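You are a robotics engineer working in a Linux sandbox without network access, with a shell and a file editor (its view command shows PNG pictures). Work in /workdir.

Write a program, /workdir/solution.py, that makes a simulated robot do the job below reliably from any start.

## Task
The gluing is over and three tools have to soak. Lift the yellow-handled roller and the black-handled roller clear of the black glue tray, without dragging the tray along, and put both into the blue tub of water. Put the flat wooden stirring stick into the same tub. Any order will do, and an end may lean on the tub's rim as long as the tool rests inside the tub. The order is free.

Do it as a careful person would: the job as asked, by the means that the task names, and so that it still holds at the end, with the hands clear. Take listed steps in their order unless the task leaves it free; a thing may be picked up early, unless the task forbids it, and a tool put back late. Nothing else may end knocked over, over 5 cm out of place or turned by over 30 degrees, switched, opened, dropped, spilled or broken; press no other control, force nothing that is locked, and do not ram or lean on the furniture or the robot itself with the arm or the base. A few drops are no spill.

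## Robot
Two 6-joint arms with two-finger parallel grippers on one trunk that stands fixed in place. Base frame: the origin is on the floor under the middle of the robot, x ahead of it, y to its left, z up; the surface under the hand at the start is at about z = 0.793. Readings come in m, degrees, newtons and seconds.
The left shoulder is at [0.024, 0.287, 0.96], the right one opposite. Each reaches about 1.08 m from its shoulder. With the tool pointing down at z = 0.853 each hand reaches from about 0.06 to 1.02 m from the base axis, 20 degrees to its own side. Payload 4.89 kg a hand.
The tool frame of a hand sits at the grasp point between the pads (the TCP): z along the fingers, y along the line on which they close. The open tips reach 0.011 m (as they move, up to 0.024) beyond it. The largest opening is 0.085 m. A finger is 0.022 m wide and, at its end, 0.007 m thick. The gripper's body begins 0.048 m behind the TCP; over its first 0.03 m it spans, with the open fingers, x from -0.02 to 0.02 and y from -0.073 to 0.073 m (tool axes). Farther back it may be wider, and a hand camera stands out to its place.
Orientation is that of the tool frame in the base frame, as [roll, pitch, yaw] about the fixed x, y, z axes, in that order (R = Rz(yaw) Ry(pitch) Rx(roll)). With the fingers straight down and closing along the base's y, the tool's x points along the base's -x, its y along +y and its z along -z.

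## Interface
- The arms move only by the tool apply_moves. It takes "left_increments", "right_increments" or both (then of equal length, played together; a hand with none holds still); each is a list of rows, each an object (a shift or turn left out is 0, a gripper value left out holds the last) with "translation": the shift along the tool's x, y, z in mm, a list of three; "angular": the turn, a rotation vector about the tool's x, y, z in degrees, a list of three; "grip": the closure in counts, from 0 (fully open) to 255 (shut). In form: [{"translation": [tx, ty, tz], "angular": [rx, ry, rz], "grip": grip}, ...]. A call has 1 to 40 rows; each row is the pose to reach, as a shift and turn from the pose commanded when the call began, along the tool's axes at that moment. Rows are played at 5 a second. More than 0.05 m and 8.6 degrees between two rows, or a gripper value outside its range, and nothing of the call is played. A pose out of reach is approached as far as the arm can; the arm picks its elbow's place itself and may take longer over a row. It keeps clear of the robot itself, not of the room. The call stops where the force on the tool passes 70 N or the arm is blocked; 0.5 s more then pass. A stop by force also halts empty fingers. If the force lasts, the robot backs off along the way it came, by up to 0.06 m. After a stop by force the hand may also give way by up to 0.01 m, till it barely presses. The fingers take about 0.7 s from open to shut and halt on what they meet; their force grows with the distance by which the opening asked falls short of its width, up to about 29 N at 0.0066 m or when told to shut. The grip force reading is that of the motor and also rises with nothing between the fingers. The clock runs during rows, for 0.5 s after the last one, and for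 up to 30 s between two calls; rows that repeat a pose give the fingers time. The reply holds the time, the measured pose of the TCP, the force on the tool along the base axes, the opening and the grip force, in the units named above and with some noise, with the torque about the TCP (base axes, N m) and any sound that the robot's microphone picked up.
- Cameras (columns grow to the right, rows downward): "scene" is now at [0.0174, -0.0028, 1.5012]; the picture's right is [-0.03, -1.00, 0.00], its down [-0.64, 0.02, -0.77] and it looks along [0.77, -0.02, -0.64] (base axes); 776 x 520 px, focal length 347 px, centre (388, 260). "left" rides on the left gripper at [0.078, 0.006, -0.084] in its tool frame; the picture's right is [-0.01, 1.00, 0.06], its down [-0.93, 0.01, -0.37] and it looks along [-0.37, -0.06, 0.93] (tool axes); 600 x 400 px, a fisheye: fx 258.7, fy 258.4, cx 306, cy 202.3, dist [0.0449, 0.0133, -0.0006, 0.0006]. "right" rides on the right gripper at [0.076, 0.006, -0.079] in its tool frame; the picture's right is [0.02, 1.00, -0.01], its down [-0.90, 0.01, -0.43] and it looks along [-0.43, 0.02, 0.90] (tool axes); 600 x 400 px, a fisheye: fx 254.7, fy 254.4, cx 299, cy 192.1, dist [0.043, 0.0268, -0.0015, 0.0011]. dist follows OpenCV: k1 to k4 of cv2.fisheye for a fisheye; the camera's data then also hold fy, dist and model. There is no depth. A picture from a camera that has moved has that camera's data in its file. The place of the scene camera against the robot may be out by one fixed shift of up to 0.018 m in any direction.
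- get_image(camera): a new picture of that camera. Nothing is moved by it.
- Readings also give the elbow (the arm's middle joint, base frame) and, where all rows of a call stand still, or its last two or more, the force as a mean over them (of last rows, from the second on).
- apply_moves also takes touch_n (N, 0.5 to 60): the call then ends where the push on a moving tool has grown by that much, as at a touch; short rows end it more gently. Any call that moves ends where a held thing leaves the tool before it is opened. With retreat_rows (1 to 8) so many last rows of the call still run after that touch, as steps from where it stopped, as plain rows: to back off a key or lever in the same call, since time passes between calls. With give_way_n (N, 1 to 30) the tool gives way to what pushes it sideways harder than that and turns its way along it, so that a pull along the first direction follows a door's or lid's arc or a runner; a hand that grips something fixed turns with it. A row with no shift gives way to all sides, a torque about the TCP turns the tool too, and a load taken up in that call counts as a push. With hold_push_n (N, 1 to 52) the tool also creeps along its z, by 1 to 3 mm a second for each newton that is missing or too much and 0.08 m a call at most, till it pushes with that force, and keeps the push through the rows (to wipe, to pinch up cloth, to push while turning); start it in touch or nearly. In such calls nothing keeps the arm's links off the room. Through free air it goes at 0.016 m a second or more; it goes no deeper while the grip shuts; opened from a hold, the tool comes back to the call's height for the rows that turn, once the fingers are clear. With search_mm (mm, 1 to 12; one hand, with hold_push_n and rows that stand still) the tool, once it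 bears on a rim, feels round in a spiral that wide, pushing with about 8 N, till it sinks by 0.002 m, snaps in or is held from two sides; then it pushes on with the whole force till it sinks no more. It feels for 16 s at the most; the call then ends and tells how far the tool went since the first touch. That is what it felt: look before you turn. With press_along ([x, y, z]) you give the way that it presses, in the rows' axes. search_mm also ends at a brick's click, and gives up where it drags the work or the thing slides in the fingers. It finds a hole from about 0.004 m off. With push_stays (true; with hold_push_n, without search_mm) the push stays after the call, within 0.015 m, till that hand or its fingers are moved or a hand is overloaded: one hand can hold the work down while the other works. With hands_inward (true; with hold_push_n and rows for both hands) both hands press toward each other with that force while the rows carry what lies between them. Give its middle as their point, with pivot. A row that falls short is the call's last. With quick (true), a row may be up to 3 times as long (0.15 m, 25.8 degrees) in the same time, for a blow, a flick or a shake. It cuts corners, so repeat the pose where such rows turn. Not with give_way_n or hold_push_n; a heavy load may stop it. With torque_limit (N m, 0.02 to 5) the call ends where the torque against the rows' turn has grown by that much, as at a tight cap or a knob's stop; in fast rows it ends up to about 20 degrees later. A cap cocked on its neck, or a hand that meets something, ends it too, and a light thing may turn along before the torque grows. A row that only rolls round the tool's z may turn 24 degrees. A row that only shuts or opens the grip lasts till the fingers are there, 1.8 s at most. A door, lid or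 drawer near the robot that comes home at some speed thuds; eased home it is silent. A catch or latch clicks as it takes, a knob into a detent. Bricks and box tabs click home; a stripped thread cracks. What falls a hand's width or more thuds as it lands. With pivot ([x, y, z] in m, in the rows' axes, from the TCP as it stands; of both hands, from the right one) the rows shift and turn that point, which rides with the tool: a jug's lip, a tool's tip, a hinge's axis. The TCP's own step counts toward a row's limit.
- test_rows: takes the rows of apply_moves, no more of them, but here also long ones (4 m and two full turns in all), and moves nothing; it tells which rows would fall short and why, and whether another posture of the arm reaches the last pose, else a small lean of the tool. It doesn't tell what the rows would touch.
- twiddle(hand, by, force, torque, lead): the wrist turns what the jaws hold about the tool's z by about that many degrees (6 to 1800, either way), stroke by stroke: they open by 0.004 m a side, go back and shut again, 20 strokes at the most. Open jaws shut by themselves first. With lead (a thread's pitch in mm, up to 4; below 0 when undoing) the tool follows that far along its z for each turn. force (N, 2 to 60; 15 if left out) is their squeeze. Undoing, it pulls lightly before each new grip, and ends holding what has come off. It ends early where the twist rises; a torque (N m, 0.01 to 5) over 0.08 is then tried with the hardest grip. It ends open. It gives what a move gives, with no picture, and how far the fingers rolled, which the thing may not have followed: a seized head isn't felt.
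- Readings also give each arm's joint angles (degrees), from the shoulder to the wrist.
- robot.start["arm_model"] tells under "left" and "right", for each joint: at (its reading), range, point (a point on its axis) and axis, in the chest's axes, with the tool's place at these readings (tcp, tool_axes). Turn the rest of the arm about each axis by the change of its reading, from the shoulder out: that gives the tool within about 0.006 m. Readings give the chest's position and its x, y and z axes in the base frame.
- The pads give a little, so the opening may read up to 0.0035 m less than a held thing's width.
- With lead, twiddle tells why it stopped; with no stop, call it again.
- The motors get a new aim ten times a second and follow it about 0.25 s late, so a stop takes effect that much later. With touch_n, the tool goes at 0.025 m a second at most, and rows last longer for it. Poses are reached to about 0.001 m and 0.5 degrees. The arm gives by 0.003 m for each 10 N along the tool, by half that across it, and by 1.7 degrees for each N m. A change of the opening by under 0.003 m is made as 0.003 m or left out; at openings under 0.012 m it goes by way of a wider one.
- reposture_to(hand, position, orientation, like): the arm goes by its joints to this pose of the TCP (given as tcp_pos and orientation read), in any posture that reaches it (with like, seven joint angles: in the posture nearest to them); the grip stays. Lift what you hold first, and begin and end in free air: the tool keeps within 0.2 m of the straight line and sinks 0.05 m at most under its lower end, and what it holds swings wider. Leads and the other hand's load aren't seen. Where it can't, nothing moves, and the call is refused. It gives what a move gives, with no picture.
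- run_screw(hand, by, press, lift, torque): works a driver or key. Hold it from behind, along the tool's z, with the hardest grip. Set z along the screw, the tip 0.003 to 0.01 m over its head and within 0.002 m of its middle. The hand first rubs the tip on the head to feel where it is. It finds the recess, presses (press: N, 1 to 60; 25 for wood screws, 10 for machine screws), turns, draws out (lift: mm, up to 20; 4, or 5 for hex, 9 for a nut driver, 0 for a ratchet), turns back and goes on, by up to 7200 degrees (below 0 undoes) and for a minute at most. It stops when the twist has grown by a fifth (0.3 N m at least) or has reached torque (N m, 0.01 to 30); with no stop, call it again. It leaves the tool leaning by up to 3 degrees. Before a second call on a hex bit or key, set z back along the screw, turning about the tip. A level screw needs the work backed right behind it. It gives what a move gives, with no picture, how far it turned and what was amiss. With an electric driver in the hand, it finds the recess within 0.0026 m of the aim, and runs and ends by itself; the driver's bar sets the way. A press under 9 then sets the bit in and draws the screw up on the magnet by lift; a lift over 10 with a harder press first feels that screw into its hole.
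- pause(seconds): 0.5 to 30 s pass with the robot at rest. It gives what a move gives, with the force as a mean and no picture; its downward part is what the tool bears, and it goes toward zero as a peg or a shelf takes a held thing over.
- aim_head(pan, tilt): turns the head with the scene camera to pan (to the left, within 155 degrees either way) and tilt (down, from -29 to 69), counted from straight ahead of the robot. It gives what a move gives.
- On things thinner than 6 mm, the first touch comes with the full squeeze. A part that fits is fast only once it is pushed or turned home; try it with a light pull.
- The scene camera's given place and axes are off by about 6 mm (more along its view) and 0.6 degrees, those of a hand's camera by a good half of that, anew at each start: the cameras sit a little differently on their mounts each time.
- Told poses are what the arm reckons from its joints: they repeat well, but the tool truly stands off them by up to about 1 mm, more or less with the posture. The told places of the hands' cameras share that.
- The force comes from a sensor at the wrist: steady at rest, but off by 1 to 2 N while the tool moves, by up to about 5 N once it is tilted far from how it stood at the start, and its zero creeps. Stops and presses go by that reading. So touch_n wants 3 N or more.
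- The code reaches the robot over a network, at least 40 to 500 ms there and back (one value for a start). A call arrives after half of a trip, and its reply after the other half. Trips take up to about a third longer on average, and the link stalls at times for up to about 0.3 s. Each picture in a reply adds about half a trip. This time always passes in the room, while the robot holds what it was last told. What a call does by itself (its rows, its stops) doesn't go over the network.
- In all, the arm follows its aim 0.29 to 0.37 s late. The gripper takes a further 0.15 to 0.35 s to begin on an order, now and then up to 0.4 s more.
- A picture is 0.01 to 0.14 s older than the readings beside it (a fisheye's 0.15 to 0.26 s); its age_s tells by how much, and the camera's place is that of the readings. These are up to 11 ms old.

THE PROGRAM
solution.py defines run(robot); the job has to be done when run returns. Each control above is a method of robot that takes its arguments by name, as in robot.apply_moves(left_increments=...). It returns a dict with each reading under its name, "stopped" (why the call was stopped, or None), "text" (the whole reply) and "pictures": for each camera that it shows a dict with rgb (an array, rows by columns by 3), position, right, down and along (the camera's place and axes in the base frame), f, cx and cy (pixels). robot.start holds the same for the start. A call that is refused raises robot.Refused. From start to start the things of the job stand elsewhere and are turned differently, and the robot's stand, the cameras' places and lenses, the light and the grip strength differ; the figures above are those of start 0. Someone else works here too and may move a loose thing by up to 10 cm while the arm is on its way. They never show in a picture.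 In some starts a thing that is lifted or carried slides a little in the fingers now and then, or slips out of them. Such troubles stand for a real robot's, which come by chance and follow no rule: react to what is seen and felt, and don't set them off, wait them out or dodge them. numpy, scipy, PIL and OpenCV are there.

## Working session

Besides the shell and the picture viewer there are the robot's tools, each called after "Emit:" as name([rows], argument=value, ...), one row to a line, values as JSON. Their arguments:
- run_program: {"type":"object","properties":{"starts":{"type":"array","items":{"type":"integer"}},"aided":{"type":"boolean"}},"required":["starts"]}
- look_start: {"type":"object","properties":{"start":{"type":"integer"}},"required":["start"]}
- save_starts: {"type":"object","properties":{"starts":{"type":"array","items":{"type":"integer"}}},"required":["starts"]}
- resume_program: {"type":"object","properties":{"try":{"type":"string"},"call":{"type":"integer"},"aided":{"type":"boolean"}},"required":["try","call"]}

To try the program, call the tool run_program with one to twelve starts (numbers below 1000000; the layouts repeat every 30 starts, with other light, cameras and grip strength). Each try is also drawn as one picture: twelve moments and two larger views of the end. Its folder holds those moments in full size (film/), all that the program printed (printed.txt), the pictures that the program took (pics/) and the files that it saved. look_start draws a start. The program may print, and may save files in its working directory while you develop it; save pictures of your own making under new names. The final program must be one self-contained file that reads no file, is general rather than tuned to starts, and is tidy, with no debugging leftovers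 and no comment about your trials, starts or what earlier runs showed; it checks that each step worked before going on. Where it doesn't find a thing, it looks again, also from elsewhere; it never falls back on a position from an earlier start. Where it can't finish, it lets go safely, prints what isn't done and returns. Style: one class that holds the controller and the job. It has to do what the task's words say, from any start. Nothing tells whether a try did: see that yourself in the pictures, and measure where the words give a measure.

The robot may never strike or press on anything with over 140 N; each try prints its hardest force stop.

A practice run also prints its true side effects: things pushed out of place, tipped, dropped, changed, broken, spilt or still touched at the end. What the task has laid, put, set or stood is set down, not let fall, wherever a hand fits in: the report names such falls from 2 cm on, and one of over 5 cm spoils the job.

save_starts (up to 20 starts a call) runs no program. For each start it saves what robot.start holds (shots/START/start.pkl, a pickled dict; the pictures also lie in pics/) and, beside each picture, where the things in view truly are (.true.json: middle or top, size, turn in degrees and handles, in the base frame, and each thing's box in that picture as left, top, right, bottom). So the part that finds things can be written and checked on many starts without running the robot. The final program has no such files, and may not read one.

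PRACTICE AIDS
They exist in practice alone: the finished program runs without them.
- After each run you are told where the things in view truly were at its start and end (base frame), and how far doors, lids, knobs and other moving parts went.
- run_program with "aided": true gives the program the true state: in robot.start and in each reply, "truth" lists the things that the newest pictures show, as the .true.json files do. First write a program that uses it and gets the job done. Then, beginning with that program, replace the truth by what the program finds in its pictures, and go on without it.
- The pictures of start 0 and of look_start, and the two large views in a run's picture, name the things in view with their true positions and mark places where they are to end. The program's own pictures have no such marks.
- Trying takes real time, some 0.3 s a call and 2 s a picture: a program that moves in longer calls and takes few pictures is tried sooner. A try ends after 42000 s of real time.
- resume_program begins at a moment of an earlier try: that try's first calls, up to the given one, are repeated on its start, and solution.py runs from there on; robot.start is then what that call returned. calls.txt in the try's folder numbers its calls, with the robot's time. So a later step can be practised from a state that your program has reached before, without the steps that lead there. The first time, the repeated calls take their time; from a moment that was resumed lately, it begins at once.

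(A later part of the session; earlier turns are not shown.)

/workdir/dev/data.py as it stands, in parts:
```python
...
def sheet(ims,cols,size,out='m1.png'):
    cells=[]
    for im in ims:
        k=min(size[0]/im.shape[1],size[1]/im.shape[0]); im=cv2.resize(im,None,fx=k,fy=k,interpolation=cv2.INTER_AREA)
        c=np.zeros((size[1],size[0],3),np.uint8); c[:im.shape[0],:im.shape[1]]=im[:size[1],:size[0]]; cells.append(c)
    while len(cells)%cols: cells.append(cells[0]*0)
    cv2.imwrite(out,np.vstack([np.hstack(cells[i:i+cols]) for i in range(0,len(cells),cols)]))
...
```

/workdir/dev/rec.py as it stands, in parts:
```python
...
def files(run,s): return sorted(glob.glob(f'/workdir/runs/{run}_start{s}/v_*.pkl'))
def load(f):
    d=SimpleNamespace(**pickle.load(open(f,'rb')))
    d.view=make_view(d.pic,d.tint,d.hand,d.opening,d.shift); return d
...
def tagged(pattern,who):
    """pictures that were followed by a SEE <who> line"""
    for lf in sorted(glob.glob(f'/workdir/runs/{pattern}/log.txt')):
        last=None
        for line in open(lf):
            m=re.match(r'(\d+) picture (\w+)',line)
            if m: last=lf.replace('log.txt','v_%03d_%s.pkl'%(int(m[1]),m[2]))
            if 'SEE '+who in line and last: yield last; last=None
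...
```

Emit:
run_program(starts=[35,45,32,48,95,98,64,109,102,103,18,100], aided=true)

```text
start 35: the program ran to its end; ended at 274 s after 114 calls; force stops 0; side effects: stirring stick was let fall 3 cm into its place; picture: runs/021_start35/film.png
truly, at the start (base frame, m): yellow glue roller middle [0.791, 0.22, 0.843], turned 87.0 degrees; rinsing tub middle [0.494, 0.077, 0.832], turned -98.0 degrees; black glue roller middle [0.801, 0.32, 0.844], turned -103.0 degrees; stirring stick middle [0.448, -0.287, 0.794], turned 116.0 degrees; roller nap middle [0.67, 0.216, 0.838], turned to -1.5 degrees (shut 0.0, open 360.0); plain gift box middle [0.851, -0.264, 0.928], turned -90.0 degrees; orange squeegee middle [0.789, -0.019, 0.795], turned -124.0 degrees; stationery drawer middle [0.581, -0.003, 0.694], slid to 0.0 (shut 0.0, open 0.3); steel spacing ruler middle [0.85, -0.091, 0.792], turned 0.0 degrees
truly, at the end (base frame, m): yellow glue roller middle [0.453, 0.035, 0.861], turned -20.0 degrees; rinsing tub middle [0.494, 0.077, 0.832], turned -98.0 degrees; black glue roller middle [0.501, 0.115, 0.864], turned 169.0 degrees; stirring stick middle [0.482, 0.07, 0.825], turned 123.0 degrees; paper scrap middle [0.432, 0.626, 0.795], its own corners [[0.442, 0.637, 0.795], [0.417, 0.631, 0.795], [0.421, 0.615, 0.795], [0.446, 0.621, 0.795]], 100% lying open; spray bottle trigger middle [0.835, -0.716, 1.017], turned to -0.0 degrees (shut 0.0, open 20.0); cardboard glue board middle [0.689, 0.642, 0.796], turned -90.0 degrees; order card middle [0.717, -0.595, 0.792], turned -87.0 degrees; rubber stamp middle [0.726, -0.475, 0.831], turned -90.0 degrees; order card middle [0.717, -0.73, 0.792], turned -94.0 degrees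; tool drawer middle [0.579, 0.56, 0.694], slid to 0.0 (shut 0.0, open 0.3)
truly, parts that move: roller nap turns from 0 (shut) to 360 (open) degrees: -1.5 at the start, -1.5 to -1.2 on the way, -1.2 at the end; stationery drawer slides from 0 (shut) to 300 (open) mm: 0 at the start, 0 to 0 on the way, 0 at the end; tool drawer slides from 0 (shut) to 300 (open) mm: 0 at the start, 0 to 0 on the way, 0 at the end; spray bottle trigger turns from 0 (shut) to 20 (open) degrees: -0 at the start, -0 to -0 on the way, -0 at the end; ribbon drawer slides from 0 (shut) to 300 (open) mm: 0 at the start, 0 to 0 on the way, 0 at the end; top drawer unit drawer slides from 0 (shut) to 455 (open) mm: 0 at the start, 0 to 0 on the way, 0 at the end; roller nap turns from 0 (shut) to 360 (open) degrees: -1.8 at the start, -1.8 to -1.7 on the way, -1.7 at the end; roller nap turns from 0 (shut) to 360 (open) degrees: -1.5 at the start, -1.5 to -1.5 on the way, -1.5 at the end
All three tools are in the tub.

start 45: the program ran to its end; ended at 263 s after 126 calls; force stops 0; side effects: stirring stick was let fall 2 cm into its place; picture: runs/021_start45/film.png
truly, at the start (base frame, m): yellow glue roller middle [0.835, 0.249, 0.845], turned -87.0 degrees; rinsing tub middle [0.56, 0.1, 0.832], turned -7.0 degrees; black glue roller middle [0.83, 0.343, 0.845], turned -87.0 degrees; stirring stick middle [0.599, -0.424, 0.794], turned -172.0 degrees; orange squeegee middle [0.793, 0.005, 0.795], turned -82.0 degrees; glue tray middle [0.929, 0.318, 0.815], turned -87.0 degrees; plain gift box middle [0.96, -0.236, 0.928], turned -90.0 degrees; stationery drawer middle [0.648, 0.012, 0.694], slid to 0.0 (shut 0.0, open 0.3); rubber stamp middle [0.822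, -0.451, 0.831], turned -86.0 degrees
truly, at the end (base frame, m): yellow glue roller middle [0.595, 0.062, 0.86], turned 76.0 degrees; rinsing tub middle [0.56, 0.1, 0.832], turned -7.0 degrees; black glue roller middle [0.524, 0.108, 0.863], turned -97.0 degrees; stirring stick middle [0.564, 0.098, 0.826], turned -136.0 degrees; paper scrap middle [0.461, 0.63, 0.795], its own corners [[0.471, 0.642, 0.795], [0.447, 0.634, 0.795], [0.452, 0.618, 0.795], [0.476, 0.626, 0.795]], 100% lying open; cardboard glue board middle [0.717, 0.662, 0.796], turned -86.0 degrees
truly, parts that move: stationery drawer slides from 0 (shut) to 300 (open) mm: 0 at the start, 0 to 0 on the way, 0 at the end; tool drawer slides from 0 (shut) to 300 (open) mm: 0 at the start, 0 to 0 on the way, 0 at the end; spray bottle trigger turns from 0 (shut) to 20 (open) degrees: -0 at the start, -0 to -0 on the way, -0 at the end; ribbon drawer slides from 0 (shut) to 300 (open) mm: 0 at the start, 0 to 0 on the way, 0 at the end; top drawer unit drawer slides from 0 (shut) to 455 (open) mm: 0 at the start, 0 to 0 on the way, 0 at the end; roller nap turns from 0 (shut) to 360 (open) degrees: -1.5 at the start, -31.5 to -0.7 on the way, -31.5 at the end; roller nap turns from 0 (shut) to 360 (open) degrees: -1.6 at the start, -1.6 to -1.6 on the way, -1.6 at the end; roller nap turns from 0 (shut) to 360 (open) degrees: -1.5 at the start, -1.5 to -1.5 on the way, -1.5 at the end
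All three tools are in the tub.

start 32: the program ran to its end; ended at 265 s after 114 calls; force stops 0; side effects: stirring stick was let fall 3 cm into its place; picture: runs/021_start32/film.png
truly, at the start (base frame, m): yellow glue roller middle [0.81, 0.241, 0.842], turned -87.0 degrees; rinsing tub middle [0.579, -0.023, 0.83], turned -120.0 degrees; black glue roller middle [0.805, 0.335, 0.842], turned -87.0 degrees; stirring stick middle [0.596, -0.419, 0.792], turned 68.0 degrees; glue tray middle [0.905, 0.309, 0.813], turned -87.0 degrees; roller nap middle [0.925, 0.352, 0.838], turned to -1.6 degrees (shut 0.0, open 360.0); paper scrap middle [0.487, 0.646, 0.793], its own corners [[0.498, 0.656, 0.793], [0.473, 0.651, 0.793], [0.476, 0.635, 0.793], [0.502, 0.64, 0.793]], 100% lying open; roller nap middle [0.929, 0.258, 0.838], turned to -1.5 degrees (shut 0.0, open 360.0); cardboard glue board middle [0.745, 0.653, 0.794], turned -92.0 degrees; tool drawer middle [0.632, 0.575, 0.692], slid to 0.0 (shut 0.0, open 0.3)
truly, at the end (base frame, m): yellow glue roller middle [0.517, -0.042, 0.859], turned -48.0 degrees; rinsing tub middle [0.579, -0.023, 0.83], turned -120.0 degrees; black glue roller middle [0.601, 0.011, 0.862], turned 148.0 degrees; stirring stick middle [0.577, -0.013, 0.823], turned 105.0 degrees; paper scrap middle [0.487, 0.646, 0.793], its own corners [[0.498, 0.656, 0.793], [0.473, 0.651, 0.793], [0.476, 0.635, 0.793], [0.502, 0.64, 0.793]], 100% lying open; spray bottle trigger middle [0.846, -0.709, 1.015], turned to -0.0 degrees (shut 0.0, open 20.0); order card middle [0.731, -0.584, 0.79], turned -89.0 degrees; cardboard glue board middle [0.745, 0.653, 0.794], turned -92.0 degrees; order card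 middle [0.727, -0.719, 0.79], turned -96.0 degrees; rubber stamp middle [0.745, -0.464, 0.829], turned -92.0 degrees
truly, parts that move: roller nap turns from 0 (shut) to 360 (open) degrees: -1.6 at the start, -1.9 to -1.6 on the way, -1.9 at the end; roller nap turns from 0 (shut) to 360 (open) degrees: -1.5 at the start, -1.5 to -1.5 on the way, -1.5 at the end; tool drawer slides from 0 (shut) to 300 (open) mm: 0 at the start, 0 to 0 on the way, 0 at the end; spray bottle trigger turns from 0 (shut) to 20 (open) degrees: -0 at the start, -0 to -0 on the way, -0 at the end; stationery drawer slides from 0 (shut) to 300 (open) mm: 0 at the start, 0 to 0 on the way, 0 at the end; ribbon drawer slides from 0 (shut) to 300 (open) mm: 0 at the start, 0 to 0 on the way, 0 at the end; top drawer unit drawer slides from 0 (shut) to 455 (open) mm: 0 at the start, 0 to 0 on the way, 0 at the end; roller nap turns from 0 (shut) to 360 (open) degrees: -1.5 at the start, -2.9 to -1.5 on the way, -1.5 at the end
All three tools are in the tub.

start 48: the program ran to its end; ended at 281 s after 122 calls; force stops 0; side effects: stirrer does not stay where it was left; yellow roller does not stay where it was left; stirring stick was let fall 3 cm into its place; picture: runs/021_start48/film.png
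truly, at the start (base frame, m): yellow glue roller middle [0.79, 0.208, 0.847], turned -91.0 degrees; rinsing tub middle [0.502, 0.047, 0.834], turned -25.0 degrees; black glue roller middle [0.791, 0.302, 0.847], turned -91.0 degrees; stirring stick middle [0.537, -0.363, 0.796], turned 154.0 degrees; plain gift box middle [0.843, -0.288, 0.93], turned -92.0 degrees; orange squeegee middle [0.741, -0.044, 0.797], turned -84.0 degrees; steel spacing ruler middle [0.847, -0.115, 0.795], turned -2.0 degrees; paper strip middle [0.847, 0.035, 0.795], its own corners [[0.682, 0.026, 0.795], [1.012, 0.019, 0.795], [1.012, 0.044, 0.795], [0.682, 0.051, 0.795]], 100% lying open; stationery drawer middle [0.581, -0.018, 0.696], slid to 0.0 (shut 0.0, open 0.3); paper strip middle [0.848, 0.069, 0.795], its own corners [[0.683, 0.062, 0.795], [1.012, 0.051, 0.795], [1.013, 0.076, 0.795], [0.683, 0.087, 0.795]], 100% lying open; rubber stamp middle [0.711, -0.494, 0.833], turned -92.0 degrees
truly, at the end (base frame, m): yellow glue roller middle [0.522, 0.0, 0.859], turned 31.0 degrees; rinsing tub middle [0.502, 0.046, 0.834], turned -25.0 degrees; black glue roller middle [0.471, 0.066, 0.866], turned -115.0 degrees; stirring stick middle [0.514, 0.047, 0.829], turned 109.0 degrees; paper scrap middle [0.452, 0.615, 0.798], its own corners [[0.463, 0.626, 0.798], [0.438, 0.621, 0.797], [0.442, 0.604, 0.797], [0.467, 0.609, 0.798]], 100% lying open; spray bottle trigger middle [0.813, -0.739, 1.02], turned to -0.0 degrees (shut 0.0, open 20.0); order card middle [0.698, -0.614, 0.795], turned -89.0 degrees; cardboard glue board middle [0.71, 0.623, 0.799], turned -92.0 degrees; rubber stamp middle [0.711, -0.494, 0.833], turned -92.0 degrees; order card middle [0.694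, -0.749, 0.795], turned -96.0 degrees; ribbon drawer middle [0.566, -0.53, 0.696], slid to 0.0 (shut 0.0, open 0.3); tool drawer middle [0.597, 0.544, 0.696], slid to 0.0 (shut 0.0, open 0.3)
truly, parts that move: stationery drawer slides from 0 (shut) to 300 (open) mm: 0 at the start, 0 to 0 on the way, 0 at the end; tool drawer slides from 0 (shut) to 300 (open) mm: 0 at the start, 0 to 0 on the way, 0 at the end; spray bottle trigger turns from 0 (shut) to 20 (open) degrees: -0 at the start, -0 to -0 on the way, -0 at the end; ribbon drawer slides from 0 (shut) to 300 (open) mm: 0 at the start, 0 to 0 on the way, 0 at the end; top drawer unit drawer slides from 0 (shut) to 455 (open) mm: 0 at the start, 0 to 0 on the way, 0 at the end; roller nap turns from 0 (shut) to 360 (open) degrees: -1.5 at the start, -11.7 to -1.5 on the way, -11.6 at the end; roller nap turns from 0 (shut) to 360 (open) degrees: -1.6 at the start, -1.7 to -1.6 on the way, -1.7 at the end; roller nap turns from 0 (shut) to 360 (open) degrees: -1.5 at the start, -1.5 to -1.5 on the way, -1.5 at the end
All three tools are in the tub.

start 95: the program ran to its end; ended at 262 s after 113 calls; force stops 0; side effects: yellow roller was dropped, not set down; yellow glue roller was let fall 5 cm into its place; stirring stick was let fall 2 cm into its place; picture: runs/021_start95/film.png
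truly, at the start (base frame, m): yellow glue roller middle [0.791, 0.22, 0.843], turned 87.0 degrees; rinsing tub middle [0.494, 0.077, 0.832], turned -98.0 degrees; black glue roller middle [0.801, 0.32, 0.844], turned -103.0 degrees; stirring stick middle [0.448, -0.287, 0.794], turned 116.0 degrees; roller nap middle [0.67, 0.216, 0.838], turned to -1.5 degrees (shut 0.0, open 360.0); orange squeegee middle [0.789, -0.019, 0.795], turned -124.0 degrees; plain gift box middle [0.851, -0.264, 0.928], turned -90.0 degrees; stationery drawer middle [0.581, -0.003, 0.694], slid to 0.0 (shut 0.0, open 0.3); steel spacing ruler middle [0.85, -0.091, 0.792], turned 0.0 degrees
truly, at the end (base frame, m): yellow glue roller middle [0.473, 0.038, 0.861], turned -20.0 degrees; rinsing tub middle [0.494, 0.077, 0.832], turned -98.0 degrees; black glue roller middle [0.449, 0.122, 0.862], turned -171.0 degrees; stirring stick middle [0.493, 0.077, 0.827], turned 132.0 degrees; paper scrap middle [0.432, 0.626, 0.795], its own corners [[0.442, 0.637, 0.795], [0.417, 0.631, 0.795], [0.421, 0.615, 0.795], [0.446, 0.621, 0.795]], 100% lying open; spray bottle trigger middle [0.835, -0.716, 1.017], turned to -0.0 degrees (shut 0.0, open 20.0); cardboard glue board middle [0.689, 0.642, 0.796], turned -90.0 degrees; order card middle [0.717, -0.595, 0.792], turned -87.0 degrees; rubber stamp middle [0.726, -0.475, 0.831], turned -90.0 degrees; order card middle [0.717, -0.73, 0.792], turned -94.0 degrees; tool drawer middle [0.579, 0.56, 0.694], slid to 0.0 (shut 0.0, open 0.3)
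truly, parts that move: roller nap turns from 0 (shut) to 360 (open) degrees: -1.5 at the start, -1.6 to -1.5 on the way, -1.6 at the end; stationery drawer slides from 0 (shut) to 300 (open) mm: 0 at the start, 0 to 0 on the way, 0 at the end; tool drawer slides from 0 (shut) to 300 (open) mm: 0 at the start, 0 to 0 on the way, 0 at the end; spray bottle trigger turns from 0 (shut) to 20 (open) degrees: -0 at the start, -0 to -0 on the way, -0 at the end; ribbon drawer slides from 0 (shut) to 300 (open) mm: 0 at the start, 0 to 0 on the way, 0 at the end; top drawer unit drawer slides from 0 (shut) to 455 (open) mm: 0 at the start, 0 to 0 on the way, 0 at the end; roller nap turns from 0 (shut) to 360 (open) degrees: -2 at the start, -2.2 to -2 on the way, -2.2 at the end; roller nap turns from 0 (shut) to 360 (open) degrees: -1.5 at the start, -1.5 to -1.5 on the way, -1.5 at the end
All three tools are in the tub.

start 98: the program ran to its end; ended at 298 s after 125 calls; force stops 0; side effects: stirring stick was let fall 3 cm into its place; picture: runs/021_start98/film.png
truly, at the start (base frame, m): yellow glue roller middle [0.85, 0.276, 0.848], turned -90.0 degrees; rinsing tub middle [0.576, 0.216, 0.836], turned -179.0 degrees; black glue roller middle [0.85, 0.37, 0.848], turned -90.0 degrees; stirring stick middle [0.564, -0.351, 0.798], turned 157.0 degrees; orange squeegee middle [0.769, 0.027, 0.799], turned -105.0 degrees; plain gift box middle [0.89, -0.235, 0.932], turned -90.0 degrees
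truly, at the end (base frame, m): yellow glue roller middle [0.616, 0.187, 0.863], turned 83.0 degrees; rinsing tub middle [0.576, 0.216, 0.836], turned -179.0 degrees; black glue roller middle [0.531, 0.22, 0.869], turned -90.0 degrees; stirring stick middle [0.577, 0.21, 0.83], turned 144.0 degrees; paper scrap middle [0.496, 0.67, 0.799], its own corners [[0.507, 0.681, 0.799], [0.482, 0.676, 0.799], [0.486, 0.659, 0.799], [0.511, 0.665, 0.799]], 100% lying open; cardboard glue board middle [0.754, 0.686, 0.8], turned -90.0 degrees; spray bottle trigger middle [0.896, -0.673, 1.021], turned to -0.0 degrees (shut 0.0, open 20.0)
truly, parts that move: spray bottle trigger turns from 0 (shut) to 20 (open) degrees: -0 at the start, -0 to -0 on the way, -0 at the end; stationery drawer slides from 0 (shut) to 300 (open) mm: 0 at the start, 0 to 0 on the way, 0 at the end; roller nap turns from 0 (shut) to 360 (open) degrees: -1.5 at the start, -5.1 to -1 on the way, -5.1 at the end; ribbon drawer slides from 0 (shut) to 300 (open) mm: 0 at the start, 0 to 0 on the way, 0 at the end; top drawer unit drawer slides from 0 (shut) to 455 (open) mm: 0 at the start, 0 to 0 on the way, 0 at the end; roller nap turns from 0 (shut) to 360 (open) degrees: -1.5 at the start, -1.5 to -1.5 on the way, -1.5 at the end; roller nap turns from 0 (shut) to 360 (open) degrees: -1.6 at the start, -1.6 to -1.5 on the way, -1.5 at the end; tool drawer slides from 0 (shut) to 300 (open) mm: 0 at the start, 0 to 0 on the way, 0 at the end
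All three tools are in the tub.

start 64: the program ran to its end; ended at 312 s after 175 calls; force stops 0; side effects: stirring stick was let fall 3 cm into its place; picture: runs/021_start64/film.png
truly, at the start (base frame, m): yellow glue roller middle [0.826, 0.209, 0.853], turned -86.0 degrees; rinsing tub middle [0.546, -0.203, 0.84], turned -66.0 degrees; black glue roller middle [0.819, 0.303, 0.853], turned -86.0 degrees; stirring stick middle [0.494, -0.444, 0.802], turned 93.0 degrees; glue tray middle [0.919, 0.28, 0.823], turned -86.0 degrees; roller nap middle [0.938, 0.323, 0.849], turned to -1.6 degrees (shut 0.0, open 360.0); roller nap middle [0.945, 0.229, 0.849], turned to -1.5 degrees (shut 0.0, open 360.0); paper strip middle [0.894, 0.147, 0.801], its own corners [[0.729, 0.134, 0.801], [1.059, 0.134, 0.801], [1.059, 0.159, 0.801], [0.729, 0.159, 0.801]], 100% lying open; paper strip middle [0.894, 0.113, 0.801], its own corners [[0.729, 0.098, 0.801], [1.059, 0.102, 0.801], [1.059, 0.127, 0.801], [0.729, 0.123, 0.801]], 100% lying open; orange squeegee middle [0.744, -0.036, 0.803], turned -57.0 degrees; paper strip middle [0.895, 0.075, 0.801], its own corners [[0.73, 0.062, 0.801], [1.06, 0.062, 0.801], [1.06, 0.087, 0.801], [0.73, 0.087, 0.801]], 100% lying open
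truly, at the end (base frame, m): yellow glue roller middle [0.486, -0.181, 0.875], turned -113.0 degrees; rinsing tub middle [0.546, -0.203, 0.84], turned -66.0 degrees; black glue roller middle [0.539, -0.167, 0.871], turned -155.0 degrees; stirring stick middle [0.529, -0.184, 0.835], turned 72.0 degrees; paper scrap middle [0.48, 0.607, 0.804], its own corners [[0.491, 0.618, 0.804], [0.466, 0.612, 0.803], [0.47, 0.595, 0.803], [0.495, 0.601, 0.804]], 100% lying open; cardboard glue board middle [0.737, 0.624, 0.805], turned -90.0 degrees; spray bottle trigger middle [0.887, -0.734, 1.026], turned to -0.0 degrees (shut 0.0, open 20.0); order card middle [0.769, -0.613, 0.801], turned -87.0 degrees; rubber stamp middle [0.778, -0.493, 0.839], turned -90.0 degrees
truly, parts that move: roller nap turns from 0 (shut) to 360 (open) degrees: -1.6 at the start, -1.6 to -1.6 on the way, -1.6 at the end; roller nap turns from 0 (shut) to 360 (open) degrees: -1.5 at the start, -1.5 to -1.5 on the way, -1.5 at the end; spray bottle trigger turns from 0 (shut) to 20 (open) degrees: -0 at the start, -0 to -0 on the way, -0 at the end; stationery drawer slides from 0 (shut) to 300 (open) mm: 0 at the start, 0 to 0 on the way, 0 at the end; ribbon drawer slides from 0 (shut) to 300 (open) mm: 0 at the start, 0 to 0 on the way, 0 at the end; top drawer unit drawer slides from 0 (shut) to 455 (open) mm: 0 at the start, 0 to 0 on the way, 0 at the end; tool drawer slides from 0 (shut) to 300 (open) mm: 0 at the start, 0 to 0 on the way, 0 at the end; roller nap turns from 0 (shut) to 360 (open) degrees: -1.4 at the start, -1.4 to -1.4 on the way, -1.4 at the end
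All three tools are in the tub.

start 109: the program ran to its end; ended at 308 s after 135 calls; force stops 0; side effects: stirring stick was let fall 3 cm into its place; picture: runs/021_start109/film.png
truly, at the start (base frame, m): yellow glue roller middle [0.809, 0.293, 0.843], turned -84.0 degrees; rinsing tub middle [0.561, 0.051, 0.831], turned -48.0 degrees; black glue roller middle [0.799, 0.386, 0.843], turned -84.0 degrees; stirring stick middle [0.608, -0.412, 0.793], turned 12.0 degrees
truly, at the end (base frame, m): yellow glue roller middle [0.566, 0.0, 0.858], turned 32.0 degrees; rinsing tub middle [0.561, 0.051, 0.831], turned -48.0 degrees; black glue roller middle [0.534, 0.085, 0.864], turned -139.0 degrees; stirring stick middle [0.557, 0.054, 0.824], turned 1.0 degrees; paper scrap middle [0.432, 0.671, 0.794], its own corners [[0.442, 0.683, 0.794], [0.417, 0.676, 0.794], [0.422, 0.66, 0.794], [0.446, 0.667, 0.794]], 100% lying open; cardboard glue board middle [0.687, 0.704, 0.795], turned -86.0 degrees; tool drawer middle [0.583, 0.615, 0.693], slid to 0.0 (shut 0.0, open 0.3)
truly, parts that move: tool drawer slides from 0 (shut) to 300 (open) mm: 0 at the start, 0 to 0 on the way, 0 at the end; stationery drawer slides from 0 (shut) to 300 (open) mm: 0 at the start, 0 to 0 on the way, 0 at the end; spray bottle trigger turns from 0 (shut) to 20 (open) degrees: -0 at the start, -0 to -0 on the way, -0 at the end; ribbon drawer slides from 0 (shut) to 300 (open) mm: 0 at the start, 0 to 0 on the way, 0 at the end; top drawer unit drawer slides from 0 (shut) to 455 (open) mm: 0 at the start, 0 to 0 on the way, 0 at the end; roller nap turns from 0 (shut) to 360 (open) degrees: -1.6 at the start, -1.6 to -1.4 on the way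, -1.4 at the end; roller nap turns from 0 (shut) to 360 (open) degrees: -1.5 at the start, -1.5 to -1.5 on the way, -1.5 at the end; roller nap turns from 0 (shut) to 360 (open) degrees: -1 at the start, -1 to -1 on the way, -1 at the end
Setback: the stirring stick is not in the fingers.
All three tools are in the tub.

start 102: the program ran to its end; ended at 395 s after 284 calls; force stops 0; side effects: stirring stick was let fall 3 cm into its place; picture: runs/021_start102/film.png
truly, at the start (base frame, m): yellow glue roller middle [0.794, 0.191, 0.848], turned -91.0 degrees; rinsing tub middle [0.514, -0.146, 0.835], turned -55.0 degrees; black glue roller middle [0.795, 0.285, 0.848], turned -91.0 degrees; stirring stick middle [0.566, -0.425, 0.797], turned -15.0 degrees; plain gift box middle [0.842, -0.309, 0.931], turned -92.0 degrees; orange squeegee middle [0.755, -0.058, 0.798], turned -69.0 degrees
truly, at the end (base frame, m): yellow glue roller middle [0.498, -0.208, 0.864], turned 19.0 degrees; rinsing tub middle [0.514, -0.146, 0.835], turned -55.0 degrees; black glue roller middle [0.495, -0.114, 0.867], turned -145.0 degrees; stirring stick middle [0.514, -0.146, 0.83], turned -4.0 degrees; paper scrap middle [0.458, 0.597, 0.798], its own corners [[0.469, 0.608, 0.798], [0.444, 0.603, 0.798], [0.447, 0.586, 0.798], [0.473, 0.591, 0.798]], 100% lying open; spray bottle trigger middle [0.809, -0.76, 1.02], turned to -0.0 degrees (shut 0.0, open 20.0); order card middle [0.695, -0.634, 0.795], turned -89.0 degrees; rubber stamp middle [0.709, -0.515, 0.834], turned -92.0 degrees; cardboard glue board middle [0.716, 0.603, 0.8], turned -92.0 degrees; order card middle [0.69, -0.769, 0.795], turned -96.0 degrees; ribbon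 drawer middle [0.564, -0.549, 0.697], slid to 0.0 (shut 0.0, open 0.3)
truly, parts that move: spray bottle trigger turns from 0 (shut) to 20 (open) degrees: -0 at the start, -0 to -0 on the way, -0 at the end; ribbon drawer slides from 0 (shut) to 300 (open) mm: 0 at the start, 0 to 0 on the way, 0 at the end; stationery drawer slides from 0 (shut) to 300 (open) mm: 0 at the start, 0 to 0 on the way, 0 at the end; top drawer unit drawer slides from 0 (shut) to 455 (open) mm: 0 at the start, 0 to 0 on the way, 0 at the end; roller nap turns from 0 (shut) to 360 (open) degrees: -1.6 at the start, -1.6 to -0.7 on the way, -0.7 at the end; roller nap turns from 0 (shut) to 360 (open) degrees: -1.5 at the start, -1.5 to -1.5 on the way, -1.5 at the end; tool drawer slides from 0 (shut) to 300 (open) mm: 0 at the start, 0 to 0 on the way, 0 at the end; roller nap turns from 0 (shut) to 360 (open) degrees: -0.2 at the start, -0.2 to -0.2 on the way, -0.2 at the end
Setback: the stirring stick is not where it was seen.
Setback: there is no clear way into the tub for the yellow-handled roller.
All three tools are in the tub.

start 103: the program ran to its end; ended at 296 s after 129 calls; force stops 0; side effects: stirring stick was let fall 3 cm into its place; picture: runs/021_start103/film.png
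truly, at the start (base frame, m): yellow glue roller middle [0.729, 0.326, 0.844], turned -82.0 degrees; rinsing tub middle [0.488, 0.183, 0.831], turned 121.0 degrees; black glue roller middle [0.717, 0.419, 0.844], turned -82.0 degrees; stirring stick middle [0.53, -0.15, 0.793], turned -53.0 degrees; glue tray middle [0.818, 0.401, 0.814], turned -82.0 degrees; orange squeegee middle [0.714, 0.064, 0.794], turned -91.0 degrees; roller nap middle [0.835, 0.446, 0.84], turned to -1.6 degrees (shut 0.0, open 360.0); roller nap middle [0.847, 0.353, 0.84], turned to -1.5 degrees (shut 0.0, open 360.0); cardboard glue board middle [0.598, 0.722, 0.796], turned -83.0 degrees; paper scrap middle [0.344, 0.675, 0.795], its own corners [[0.354, 0.688, 0.795], [0.329, 0.679, 0.794], [0.335, 0.663, 0.794], [0.359, 0.672, 0.795]], 100% lying open; plain gift box middle [0.836, -0.154, 0.927], turned -76.0 degrees; stationery drawer middle [0.567, 0.069, 0.693], slid to 0.0 (shut 0.0, open 0.3)
truly, at the end (base frame, m): yellow glue roller middle [0.483, 0.133, 0.86], turned 23.0 degrees; rinsing tub middle [0.488, 0.183, 0.831], turned 121.0 degrees; black glue roller middle [0.472, 0.216, 0.862], turned -149.0 degrees; stirring stick middle [0.494, 0.174, 0.825], turned -12.0 degrees; paper scrap middle [0.344, 0.675, 0.795], its own corners [[0.354, 0.688, 0.795], [0.329, 0.679, 0.794], [0.335, 0.663, 0.794], [0.359, 0.672, 0.795]], 100% lying open; cardboard glue board middle [0.598, 0.722, 0.796], turned -83.0 degrees; tool drawer middle [0.498, 0.627, 0.693], slid to 0.0 (shut 0.0, open 0.3); spray bottle trigger middle [0.904, -0.609, 1.017], turned to -0.0 degrees (shut 0.0, open 20.0)
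truly, parts that move: roller nap turns from 0 (shut) to 360 (open) degrees: -1.6 at the start, -1.6 to -0.9 on the way, -0.9 at the end; roller nap turns from 0 (shut) to 360 (open) degrees: -1.5 at the start, -1.5 to -1.5 on the way, -1.5 at the end; stationery drawer slides from 0 (shut) to 300 (open) mm: 0 at the start, 0 to 0 on the way, 0 at the end; tool drawer slides from 0 (shut) to 300 (open) mm: 0 at the start, 0 to 0 on the way, 0 at the end; spray bottle trigger turns from 0 (shut) to 20 (open) degrees: -0 at the start, -0 to -0 on the way, -0 at the end; roller nap turns from 0 (shut) to 360 (open) degrees: -1.5 at the start, -1.5 to 2 on the way, 1.8 at the end; ribbon drawer slides from 0 (shut) to 300 (open) mm: 0 at the start, 0 to 0 on the way, 0 at the end; top drawer unit drawer slides from 0 (shut) to 455 (open) mm: 0 at the start, 0 to 0 on the way, 0 at the end
Setback: the stirring stick is not where it was seen.
All three tools are in the tub.

start 18: the program ran to its end; ended at 408 s after 187 calls; force stops 0; side effects: stirring stick was let fall 3 cm into its place; picture: runs/021_start18/film.png
truly, at the start (base frame, m): yellow glue roller middle [0.79, 0.208, 0.847], turned -91.0 degrees; rinsing tub middle [0.502, 0.047, 0.834], turned -25.0 degrees; black glue roller middle [0.791, 0.302, 0.847], turned -91.0 degrees; stirring stick middle [0.537, -0.363, 0.796], turned 154.0 degrees; plain gift box middle [0.842, -0.288, 0.93], turned -92.0 degrees; orange squeegee middle [0.741, -0.044, 0.797], turned -84.0 degrees
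truly, at the end (base frame, m): yellow glue roller middle [0.544, 0.035, 0.862], turned -83.0 degrees; rinsing tub middle [0.502, 0.047, 0.834], turned -25.0 degrees; black glue roller middle [0.46, 0.07, 0.868], turned -116.0 degrees; stirring stick middle [0.499, 0.044, 0.828], turned 115.0 degrees; paper scrap middle [0.453, 0.615, 0.798], its own corners [[0.463, 0.626, 0.798], [0.438, 0.621, 0.797], [0.442, 0.604, 0.797], [0.467, 0.609, 0.798]], 100% lying open; spray bottle trigger middle [0.812, -0.739, 1.02], turned to -0.0 degrees (shut 0.0, open 20.0); order card middle [0.698, -0.614, 0.795], turned -89.0 degrees; cardboard glue board middle [0.71, 0.623, 0.799], turned -92.0 degrees; rubber stamp middle [0.711, -0.495, 0.833], turned -92.0 degrees; order card middle [0.694, -0.749, 0.795], turned -96.0 degrees; ribbon drawer middle [0.566, -0.53, 0.696], slid to 0.0 (shut 0.0, open 0.3); tool drawer middle [0.598, 0.544, 0.696], slid to 0.0 (shut 0.0, open 0.3)
truly, parts that move: tool drawer slides from 0 (shut) to 300 (open) mm: 0 at the start, 0 to 0 on the way, 0 at the end; spray bottle trigger turns from 0 (shut) to 20 (open) degrees: -0 at the start, -0 to -0 on the way, -0 at the end; ribbon drawer slides from 0 (shut) to 300 (open) mm: 0 at the start, 0 to 0 on the way, 0 at the end; stationery drawer slides from 0 (shut) to 300 (open) mm: 0 at the start, 0 to 0 on the way, 0 at the end; top drawer unit drawer slides from 0 (shut) to 455 (open) mm: 0 at the start, 0 to 0 on the way, 0 at the end; roller nap turns from 0 (shut) to 360 (open) degrees: -1.5 at the start, -9.5 to -1.5 on the way, -9.5 at the end; roller nap turns from 0 (shut) to 360 (open) degrees: -1.6 at the start, -1.7 to -1.6 on the way, -1.7 at the end; roller nap turns from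 0 (shut) to 360 (open) degrees: -1.5 at the start, -1.5 to -1.5 on the way, -1.5 at the end
Setback: the stirring stick is not in the fingers.
Setback: the stirring stick is not in the fingers.
All three tools are in the tub.

start 100: the program ran to its end; ended at 351 s after 140 calls; force stops 0; side effects: stirring stick was let fall 3 cm into its place; picture: runs/021_start100/film.png
truly, at the start (base frame, m): yellow glue roller middle [0.811, 0.327, 0.855], turned -87.0 degrees; rinsing tub middle [0.561, 0.12, 0.842], turned 39.0 degrees; black glue roller middle [0.806, 0.42, 0.855], turned -87.0 degrees; stirring stick middle [0.573, -0.274, 0.804], turned 89.0 degrees; orange squeegee middle [0.768, 0.06, 0.805], turned -102.0 degrees; stationery drawer middle [0.643, 0.064, 0.704], slid to 0.0 (shut 0.0, open 0.3)
truly, at the end (base frame, m): yellow glue roller middle [0.509, 0.117, 0.871], turned -67.0 degrees; rinsing tub middle [0.561, 0.12, 0.842], turned 39.0 degrees; black glue roller middle [0.595, 0.136, 0.874], turned 129.0 degrees; stirring stick middle [0.563, 0.131, 0.837], turned 83.0 degrees; paper scrap middle [0.424, 0.672, 0.806], its own corners [[0.433, 0.684, 0.805], [0.409, 0.675, 0.805], [0.415, 0.659, 0.805], [0.439, 0.668, 0.806]], 100% lying open; cardboard glue board middle [0.678, 0.717, 0.807], turned -83.0 degrees; tool drawer middle [0.578, 0.623, 0.704], slid to 0.0 (shut 0.0, open 0.3)
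truly, parts that move: stationery drawer slides from 0 (shut) to 300 (open) mm: 0 at the start, 0 to 0 on the way, 0 at the end; tool drawer slides from 0 (shut) to 300 (open) mm: 0 at the start, 0 to 0 on the way, 0 at the end; ribbon drawer slides from 0 (shut) to 300 (open) mm: 0 at the start, 0 to 0 on the way, 0 at the end; top drawer unit drawer slides from 0 (shut) to 455 (open) mm: 0 at the start, 0 to 0 on the way, 0 at the end; roller nap turns from 0 (shut) to 360 (open) degrees: -1.5 at the start, -70.1 to -1.5 on the way, -68.1 at the end; roller nap turns from 0 (shut) to 360 (open) degrees: -1.6 at the start, -1.6 to -1.6 on the way, -1.6 at the end; roller nap turns from 0 (shut) to 360 (open) degrees: -1.5 at the start, -1.5 to -1.5 on the way, -1.5 at the end; roller nap turns from 0 (shut) to 360 (open) degrees: -1 at the start, -1 to -1 on the way, -1 at the end
Setback: the yellow-handled roller is not to be seen in the fingers.
All three tools are in the tub.
```

```bash
cd /workdir && for s in 95 48; do echo == $s; sed -E 's/ +/ /g' runs/021_start$s/log.txt | grep -v picture | cut -c1-150 | grep -v "SEE watch_tub" | tail -46 | grep -v " test "; done
```

```text
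== 95
67 t161 l 9 [717.1 352.2 888.2 -13.1 1.2 -0. ] F [0.1, -0.2, -0.5] w17.5 true-in-hand [ 22.5 -16.4 0.8]
 SEE watch_load black ok [ 25.5 -0.4 -20.5 -0.6 1.8 0. ] e0.67 c1.00 s0.47 
71 t168 l 25 [531.8 219.1 955.3 -98.2 -1.6 -0.2] F [0.3, 0.4, -0.8] w17.5 true-in-hand [ 23.5 -17.5 4.6]
 SEE watch_load black ok [ 28. -0.3 -21.8 -0.2 1.4 -1.8] e0.84 c1.00 s0.47 
75 t172 l 3 [532.9 220.2 955.7 -98.5 -1.4 0.1] F [0.2, 0.3, -0.9] w17.5 true-in-hand [ 23.6 -17.8 4.4]
76 t174 l 5 [529.7 205.7 929.6 -98.4 15.7 0. ] F [0.3, -1.0, -0.3] w17.5 true-in-hand [ 23.2 -18.2 4.3]
77 t178 l 14 [530.2 204.9 910.7 -98.5 15.4 0.1] F [-0.3, -1.9, 1.7] w17.5 TOUCH true-in-hand [ 23.1 -17.4 4.6]
78 t179 l 2 [530.2 204.8 910.7 -98.4 15.5 0.1] F [-0.1, -0.9, 0.5] w47.5 true-in-hand [ 37.3 -19. 0.5]
79 t181 l 7 [530.1 204.7 950.6 -98.4 15.5 0.1] F [-0.3, -0.9, -0.1] w47.5 
80 t183 l 6 [ 530.3 204.5 1121.6 -98.5 0.3 -0.2] F [-0.2, -0.1, -0.2] w47.5 
81 t185 l 2 [ 530.3 204.4 1121.6 -98.5 0.3 -0.2] F [-0.2, 0.7, -0.1] w85.3 
82 t190 l 20 [ 504.2 77.4 1041.8 -0.2 -0.1 0.2] F [-0.2, 0.5, 0.4] w85.3 
 SEE inspect_tub tub ok [494.1 77.4 872.9 81.3 0. 0. ] e0.90 c0.95 s0.70 err [ 0.1 0.4 0.9 -0.7 0. ]
 SEE contents black ok [524.9 173.9 882.9 -97.8 16.7 4.7] e0.94 c1.00 s1.00 err [ 0.2 -0.7 0.6 1.2 0.7]
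 SEE contents yellow NO [525.8 174.5 881.2 -96.3 18.6 162.1] e0.66 c0.25 s1.00 err [-331.1 -31.2 34.7 86.7 15.6]
 SEE contents stick ok [506.5 100.1 826.3 -46.9 10.9 0. ] e0.90 c0.99 s0.96 err [ 6.5 -6.9 0.3 3.1 9.9]
84 t197 l 13 [ 821.1 212.6 1121.7 0.2 0.2 -0.3] F [0.1, 0.3, 0.2] w85.3 
 SEE find yellow ok [857.9 204.5 841.9 176. 0. -5.6] e0.94 c0.95 s1.00 err [ 0.9 -1.2 -4.6 -1. -3. ]
 SEE find yellow ok [857.9 204.5 841.9 176. 0. -5.6] e0.94 c0.95 s1.00 err [ 0.9 -1.2 -4.6 -1. -3. ]
87 t202 l 10 [ 888.2 272.3 1026. -4. -0.3 0.1] F [0.5, 0.1, 0.2] w85.3 
89 t204 l 4 [882.6 202.1 986.8 -4. -0.3 0.1] F [-0.1, 0.2, 0.1] w85.3 
 SEE refit yellow ok [856.8 204.8 843.9 176.2 2.1 -7. ] e0.97 c0.92 s0.61 err [-0.1 -0.9 -2.6 -0.8 -0.9]
91 t207 l 2 [882.7 202.1 986.8 -4. -0.3 0.1] F [0.0, 0.1, 0.2] w42.4 
92 t209 l 5 [881.3 203.4 893.1 -3.6 -1.7 -0.1] F [0.1, 0.1, 0.0] w42.4 
 SEE refit yellow ok [856.4 204.7 843.9 175.6 2.1 -7. ] e0.95 c0.98 s0.55 err [-0.6 -1. -2.6 -1.4 -0.9]
94 t210 l 3 [881.4 202.3 882.4 -4.7 -2.2 -0.1] F [0.0, 0.3, 0.1] w42.4 
95 t215 l 19 [881.5 202.8 849.1 -4.1 -2.1 -0.1] F [0.4, 0.2, -0.1] w42.4 
96 t217 l 2 [881.6 203. 851.1 -4.2 -2.1 -0.1] F [0.0, 0.4, 3.3] w17.3 
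97 t220 l 9 [881.8 202.7 874. -4.2 -2.2 -0.1] F [0.0, 0.3, -0.8] w17.3 true-in-hand [-25.3 -3.7 -0.2]
 SEE watch_load yellow ok [-26. 1.4 -1.7 181.9 -17.2 -7.3] e0.81 c0.90 s0.38 
101 t231 l 38 [448.3 -58.9 977.9 -95.7 -17.1 0.4] F [0.0, 1.4, -0.4] w17.3 true-in-hand [-25.1 -4.9 2.9]
 SEE watch_load yellow ok [ -31.8 0.5 4.7 -177.5 -36.9 -7.9] e0.50 c1.00 s0.37 
105 t236 l 6 [448.7 -64.5 985.6 -97.4 -35.9 2.3] F [0.1, -0.3, 3.3] w17.3 true-in-hand [-24.4 1.3 -7.9]
106 t240 l 6 [450. -52.1 929.1 -98.2 -51.4 3.2] F [0.2, 1.4, 0.7] w17.3 TOUCH true-in-hand [-12.2 26.5 -30.2]
107 t241 l 2 [450.1 -52. 928.9 -98.2 -51.3 3.2] F [-0.1, 1.6, -0.5] w48.3 true-in-hand [-53.4 2.1 -25.8]
108 t244 l 7 [450. -51.9 968.3 -98.2 -51.3 3.2] F [-0.3, 2.0, -0.5] w48.3 
109 t246 l 9 [ 449.8 -52.3 1121.7 -97.9 0.1 -0.2] F [0.3, -0.1, 0.1] w48.3 
110 t248 l 2 [ 449.9 -52.3 1121.7 -97.9 0.1 -0.2] F [0.0, -0.1, 0.2] w85.3 
111 t253 l 20 [ 504.6 77.3 1042.6 -0.2 -0.2 -0.2] F [0.1, 0.5, 0.0] w85.3 
 SEE inspect_tub tub ok [493.9 77.1 872.8 81.8 0. 0. ] e0.85 c0.85 s0.70 err [-0.1 0.1 0.8 -0.2 0. ]
 SEE contents black ok [445.8 185.2 882.7 -76.8 16. 14.6] e0.78 c0.96 s1.00 err [-3.2 0.4 -4.2 4.2 -6. ]
 SEE contents yellow ok [448.4 -18.7 882.5 75. 16.5 21.3] e0.89 c0.99 s1.00 err [ 6.2 -3.5 -6.7 5. -8.5]
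 SEE contents stick ok [504.2 65.8 825.9 -45.1 14. 0. ] e0.88 c0.98 s0.81 err [ 11.2 -11.2 -1.1 2.9 14. ]
113 t262 l 18 [ 479.4 620.2 1122.8 -0.2 0.2 0.2] F [-0.1, -0.1, -0.5] w85.3 
PRINT All three tools are in the tub.
END cpu 45 {'black': [100.0, 63.0, 10.0, -159.0, 16.0, 15.0], 'yellow': [-101.0, 31.0, 10.0, -7.0, 16.0, 21.0], 'stick': [-10.0, -12.0, -47.0, -127.0,
== 48
80 t199 l 11 [ 511.1 45.5 1045.6 -0.3 -0.1 -0.1] F [0.1, 0.6, -0.5] w85.2 
 SEE inspect_tub tub ok [501.4 46.6 875. -25. 0. 0. ] e0.89 c0.95 s0.70 err [-0.6 -0.4 1. 0. 0. ]
 SEE contents black ok [419.1 102.4 877.2 -23.9 14.8 3.9] e0.93 c1.00 s0.93 err [ 1.6 -1.5 -7.2 1.1 -1.2]
 SEE contents yellow NO [417.5 102.3 881.9 -23.5 15.9 43.3] e0.66 c0.26 s0.91 err [-306.1 -117.6 32.5 -22.5 13.9]
 SEE contents stick ok [499.1 44. 829.7 -62.1 1.8 0. ] e0.92 c0.93 s0.85 err [ 0.1 -2. 1.7 -0.1 1.8]
82 t207 l 14 [ 821.6 235.6 1123.8 0.1 0.1 -0.2] F [0.1, 0.3, -0.9] w85.2 
 SEE find yellow ok [724.2 219.7 849.3 -0.8 1.6 6.9] e0.93 c1.00 s1.00 err [ 0.7 -0.2 -0. 0.2 -0.4]
 SEE find yellow ok [724.2 219.7 849.3 -0.8 1.6 6.9] e0.93 c1.00 s1.00 err [ 0.7 -0.2 -0. 0.2 -0.4]
85 t212 l 11 [ 699.8 290.5 1034.4 -0.7 1.4 0. ] F [-0.2, 0.6, 0.1] w85.2 
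87 t215 l 4 [699.2 220. 993.8 -0.7 1.6 0.1] F [-0.8, 1.0, -0.5] w85.2 
 SEE refit yellow ok [724.6 219.5 851.4 -0.8 2.2 3.1] e0.88 c1.00 s1.00 err [ 1.1 -0.5 2.1 0.2 0.2]
89 t218 l 2 [699.2 220.2 993.9 -0.7 1.6 0.1] F [-0.8, 0.9, -0.6] w42.4 
90 t220 l 5 [699.2 220.1 901. -0.7 2.4 0.1] F [-0.3, 0.4, -0.4] w42.4 
 SEE refit yellow ok [724.4 219.2 851.4 -0.4 2.2 3.1] e0.86 c0.94 s0.79 err [ 0.8 -0.8 2.1 0.6 0.2]
92 t222 l 3 [699. 219. 890. -0.7 2.4 0.1] F [-0.7, 0.4, -0.9] w42.4 
93 t227 l 19 [700.1 218.7 856.1 -0.4 2.1 -0.2] F [-0.6, 0.4, -0.9] w42.4 
94 t229 l 2 [700.1 218.6 856.2 -0.4 2. -0.2] F [-0.4, 0.2, -0.9] w17.2 
95 t231 l 9 [699.9 219. 881.2 -0.4 2.1 -0.2] F [-0.2, 0.7, -1.2] w17.2 true-in-hand [23.7 -6. -0.1]
 SEE watch_load yellow ok [25.9 -0.1 -7.4 0.1 -0.6 3.2] e0.92 c0.77 s0.32 
107 t245 l 34 [596.6 -94.2 968.3 140. 0.7 -0.1] F [-0.4, 0.1, -1.2] w17.2 true-in-hand [24.5 -5.8 0.3]
 SEE watch_load yellow ok [26.7 -0.7 -8.1 -0.1 -1.1 3.4] e0.91 c1.00 s0.32 
113 t251 l 3 [596.5 -94. 970. 140. 1.1 0.2] F [-0.5, 0.3, -1.3] w17.2 true-in-hand [24.4 -5.4 -0.1]
114 t255 l 5 [587.2 -87. 919.3 140.4 18.5 0. ] F [0.0, 0.4, -1.5] w17.2 true-in-hand [25.6 -5.9 -0.5]
115 t258 l 14 [587.4 -86.1 903.5 139.9 18.4 0. ] F [0.1, 0.4, -0.9] w17.2 TOUCH true-in-hand [25.1 -6.3 -0.4]
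116 t260 l 2 [587.4 -86.3 903.8 139.9 18.4 0. ] F [-0.1, 0.3, -0.3] w47.6 true-in-hand [53.2 5.6 11.4]
117 t262 l 7 [587. -86.3 943.9 139.9 18.4 0. ] F [-0.5, 0.1, -0.9] w47.6 
118 t264 l 7 [ 586.8 -86.6 1124. 139.9 0.3 -0.1] F [-0.1, 1.1, -1.1] w47.6 
119 t266 l 2 [ 586.8 -86.7 1124. 139.9 0.4 -0.1] F [0.1, 1.1, -1.0] w85.2 
120 t272 l 25 [ 511.3 46.8 1045.9 0.2 0.3 0.1] F [-0.1, -0.1, -0.6] w85.2 
 SEE inspect_tub tub ok [501. 45.7 875.7 -25.3 0. 0. ] e0.85 c0.92 s0.70 err [-1. -0.3 1.7 -0.3 0. ]
 SEE contents black ok [417.7 102. 879.9 -24.2 14.9 7.7] e0.90 c1.00 s0.93 err [ 0.2 -0.9 -4.5 0.8 -1.1]
 SEE contents yellow ok [554.4 -58.9 875.4 127.1 22.6 62.6] e0.75 c0.93 s1.00 err [ 10.3 -1.3 -15.9 5.1 -5.4]
 SEE contents stick ok [511.3 49.3 827.8 -72. -3.6 0. ] e0.88 c0.91 s0.73 err [-0.7 1.3 -1.2 -1. -5.6]
122 t281 l 18 [ 480.4 620.1 1124.3 0.2 -0.2 0.2] F [-0.2, 0.1, -0.3] w85.2 
PRINT All three tools are in the tub.
END cpu 48 {'black': [-99.0, 15.0, 4.0, 1.0, 15.0, 8.0], 'yellow': [93.0, -72.0, -0.0, 152.0, 23.0, 63.0], 'stick': [8.0, 8.0, -48.0, -47.0, -4.0, -0.
```

```bash
cd /workdir/dev && cat t24.py; ls ../runs/021_start95/film ../runs/021_start95/v_1*
```

```text
from rec import *
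ims=[]
run=sys.argv[1]
for k in map(int,sys.argv[2].split(',')):
  for s in sys.argv[3:]:
    d=load(list(tagged(f'{run}_start{s}','inspect_tub'))[k])
    v=d.view; px=np.column_stack(project(v,placed(true_pose(d.truth,'tub'),rectangle(TUB_HALF)))); m=20 if k>0 else 55; lo=np.maximum(px.min(0)-m,0).astype(int); hi=(px.max(0)+m).astype(int)
    im=v.rgb[lo[1]:hi[1],lo[0]:hi[0],::-1].astype(np.uint8).copy(); cv2.putText(im,s,(3,18),0,.7,(0,0,255),2); ims.append(im)
sheet(ims,4,(380,320))
../runs/021_start95/v_102_left.pkl
../runs/021_start95/v_103_scene.pkl
../runs/021_start95/v_112_left.pkl

../runs/021_start95/film:
00_0s.png
01_17s.png
02_28s.png
03_57s.png
04_80s.png
05_97s.png
06_118s.png
07_148s.png
08_169s.png
09_202s.png
10_232s.png
11_262s.png
```

```bash
cd /workdir/dev && sed -E 's/ +/ /g' ../runs/021_start100/log.txt | grep -B9 -A4 "PRINT Setback" | cut -c1-150; cat > t40.py <<'E'
from rec import *
ims=[]
L=list(tagged('021_start95','watch_load yellow'))+list(tagged('021_start100','watch_load yellow NO'))+[files('021',48)[-1],files('021',48)[-3],files('021',95)[-1]]
for f in L:
    d=load(f); im=d.pic['rgb'][...,::-1].copy(); cv2.putText(im,f[18:],(3,18),0,.6,(0,0,255),2); ims.append(im)
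sheet(ims,3,(600,400))
E
python3 t40.py
```

```text
94 t237 l 2 [718. 332.3 861.4 3.7 2.3 -0.3] F [0.1, 0.5, -0.1] w17.0 
95 t240 l 9 [718. 332.3 886.3 3.6 2.4 -0.3] F [0.1, 0.1, -1.6] w17.0 true-in-hand [26.1 -2.9 -0.4]
96 picture left wall 324
 SEE watch_load yellow ok [25.9 -0.1 -3.8 0.2 -0.9 2.5] e0.98 c0.80 s0.26 
97 picture scene wall 326
 SEE watch_tub tub ok [560.4 120.2 880.4 38.7 0. 0. ] e0.79 c0.73 s0.56 err [-0.6 0.2 -1.6 -0.3 0. ]
99 t250 l 28 [408.3 74. 974.3 33.5 0.5 -0.1] F [0.3, 0.3, -1.0] w17.0 true-in-hand [25.6 -3.1 -0.5]
100 picture left wall 346
 SEE watch_load yellow NO [26.8 0.4 -4.8 -0.5 -1.7 4.3] e0.97 c0.47 s0.26 
PRINT Setback: the yellow-handled roller is not to be seen in the fingers.
102 t258 l 30 [718.5 332.4 890.6 3.6 2.2 -0.3] F [0.8, 0.5, -0.6] w17.0 true-in-hand [25.4 -2.3 -0.2]
103 t262 l 12 [718.5 332.6 861.7 3.6 2.3 -0.3] F [0.1, 0.3, -0.4] w17.0 true-in-hand [25.4 -3.4 -0.3]
104 t264 l 2 [718.5 332.6 861.7 3.6 2.3 -0.3] F [0.2, 0.3, 0.0] w47.7 true-in-hand [25.4 -3.4 -0.3]
105 t266 l 7 [718.5 332.5 902. 3.6 2.3 -0.3] F [0.5, 0.1, -0.7] w47.7 
```

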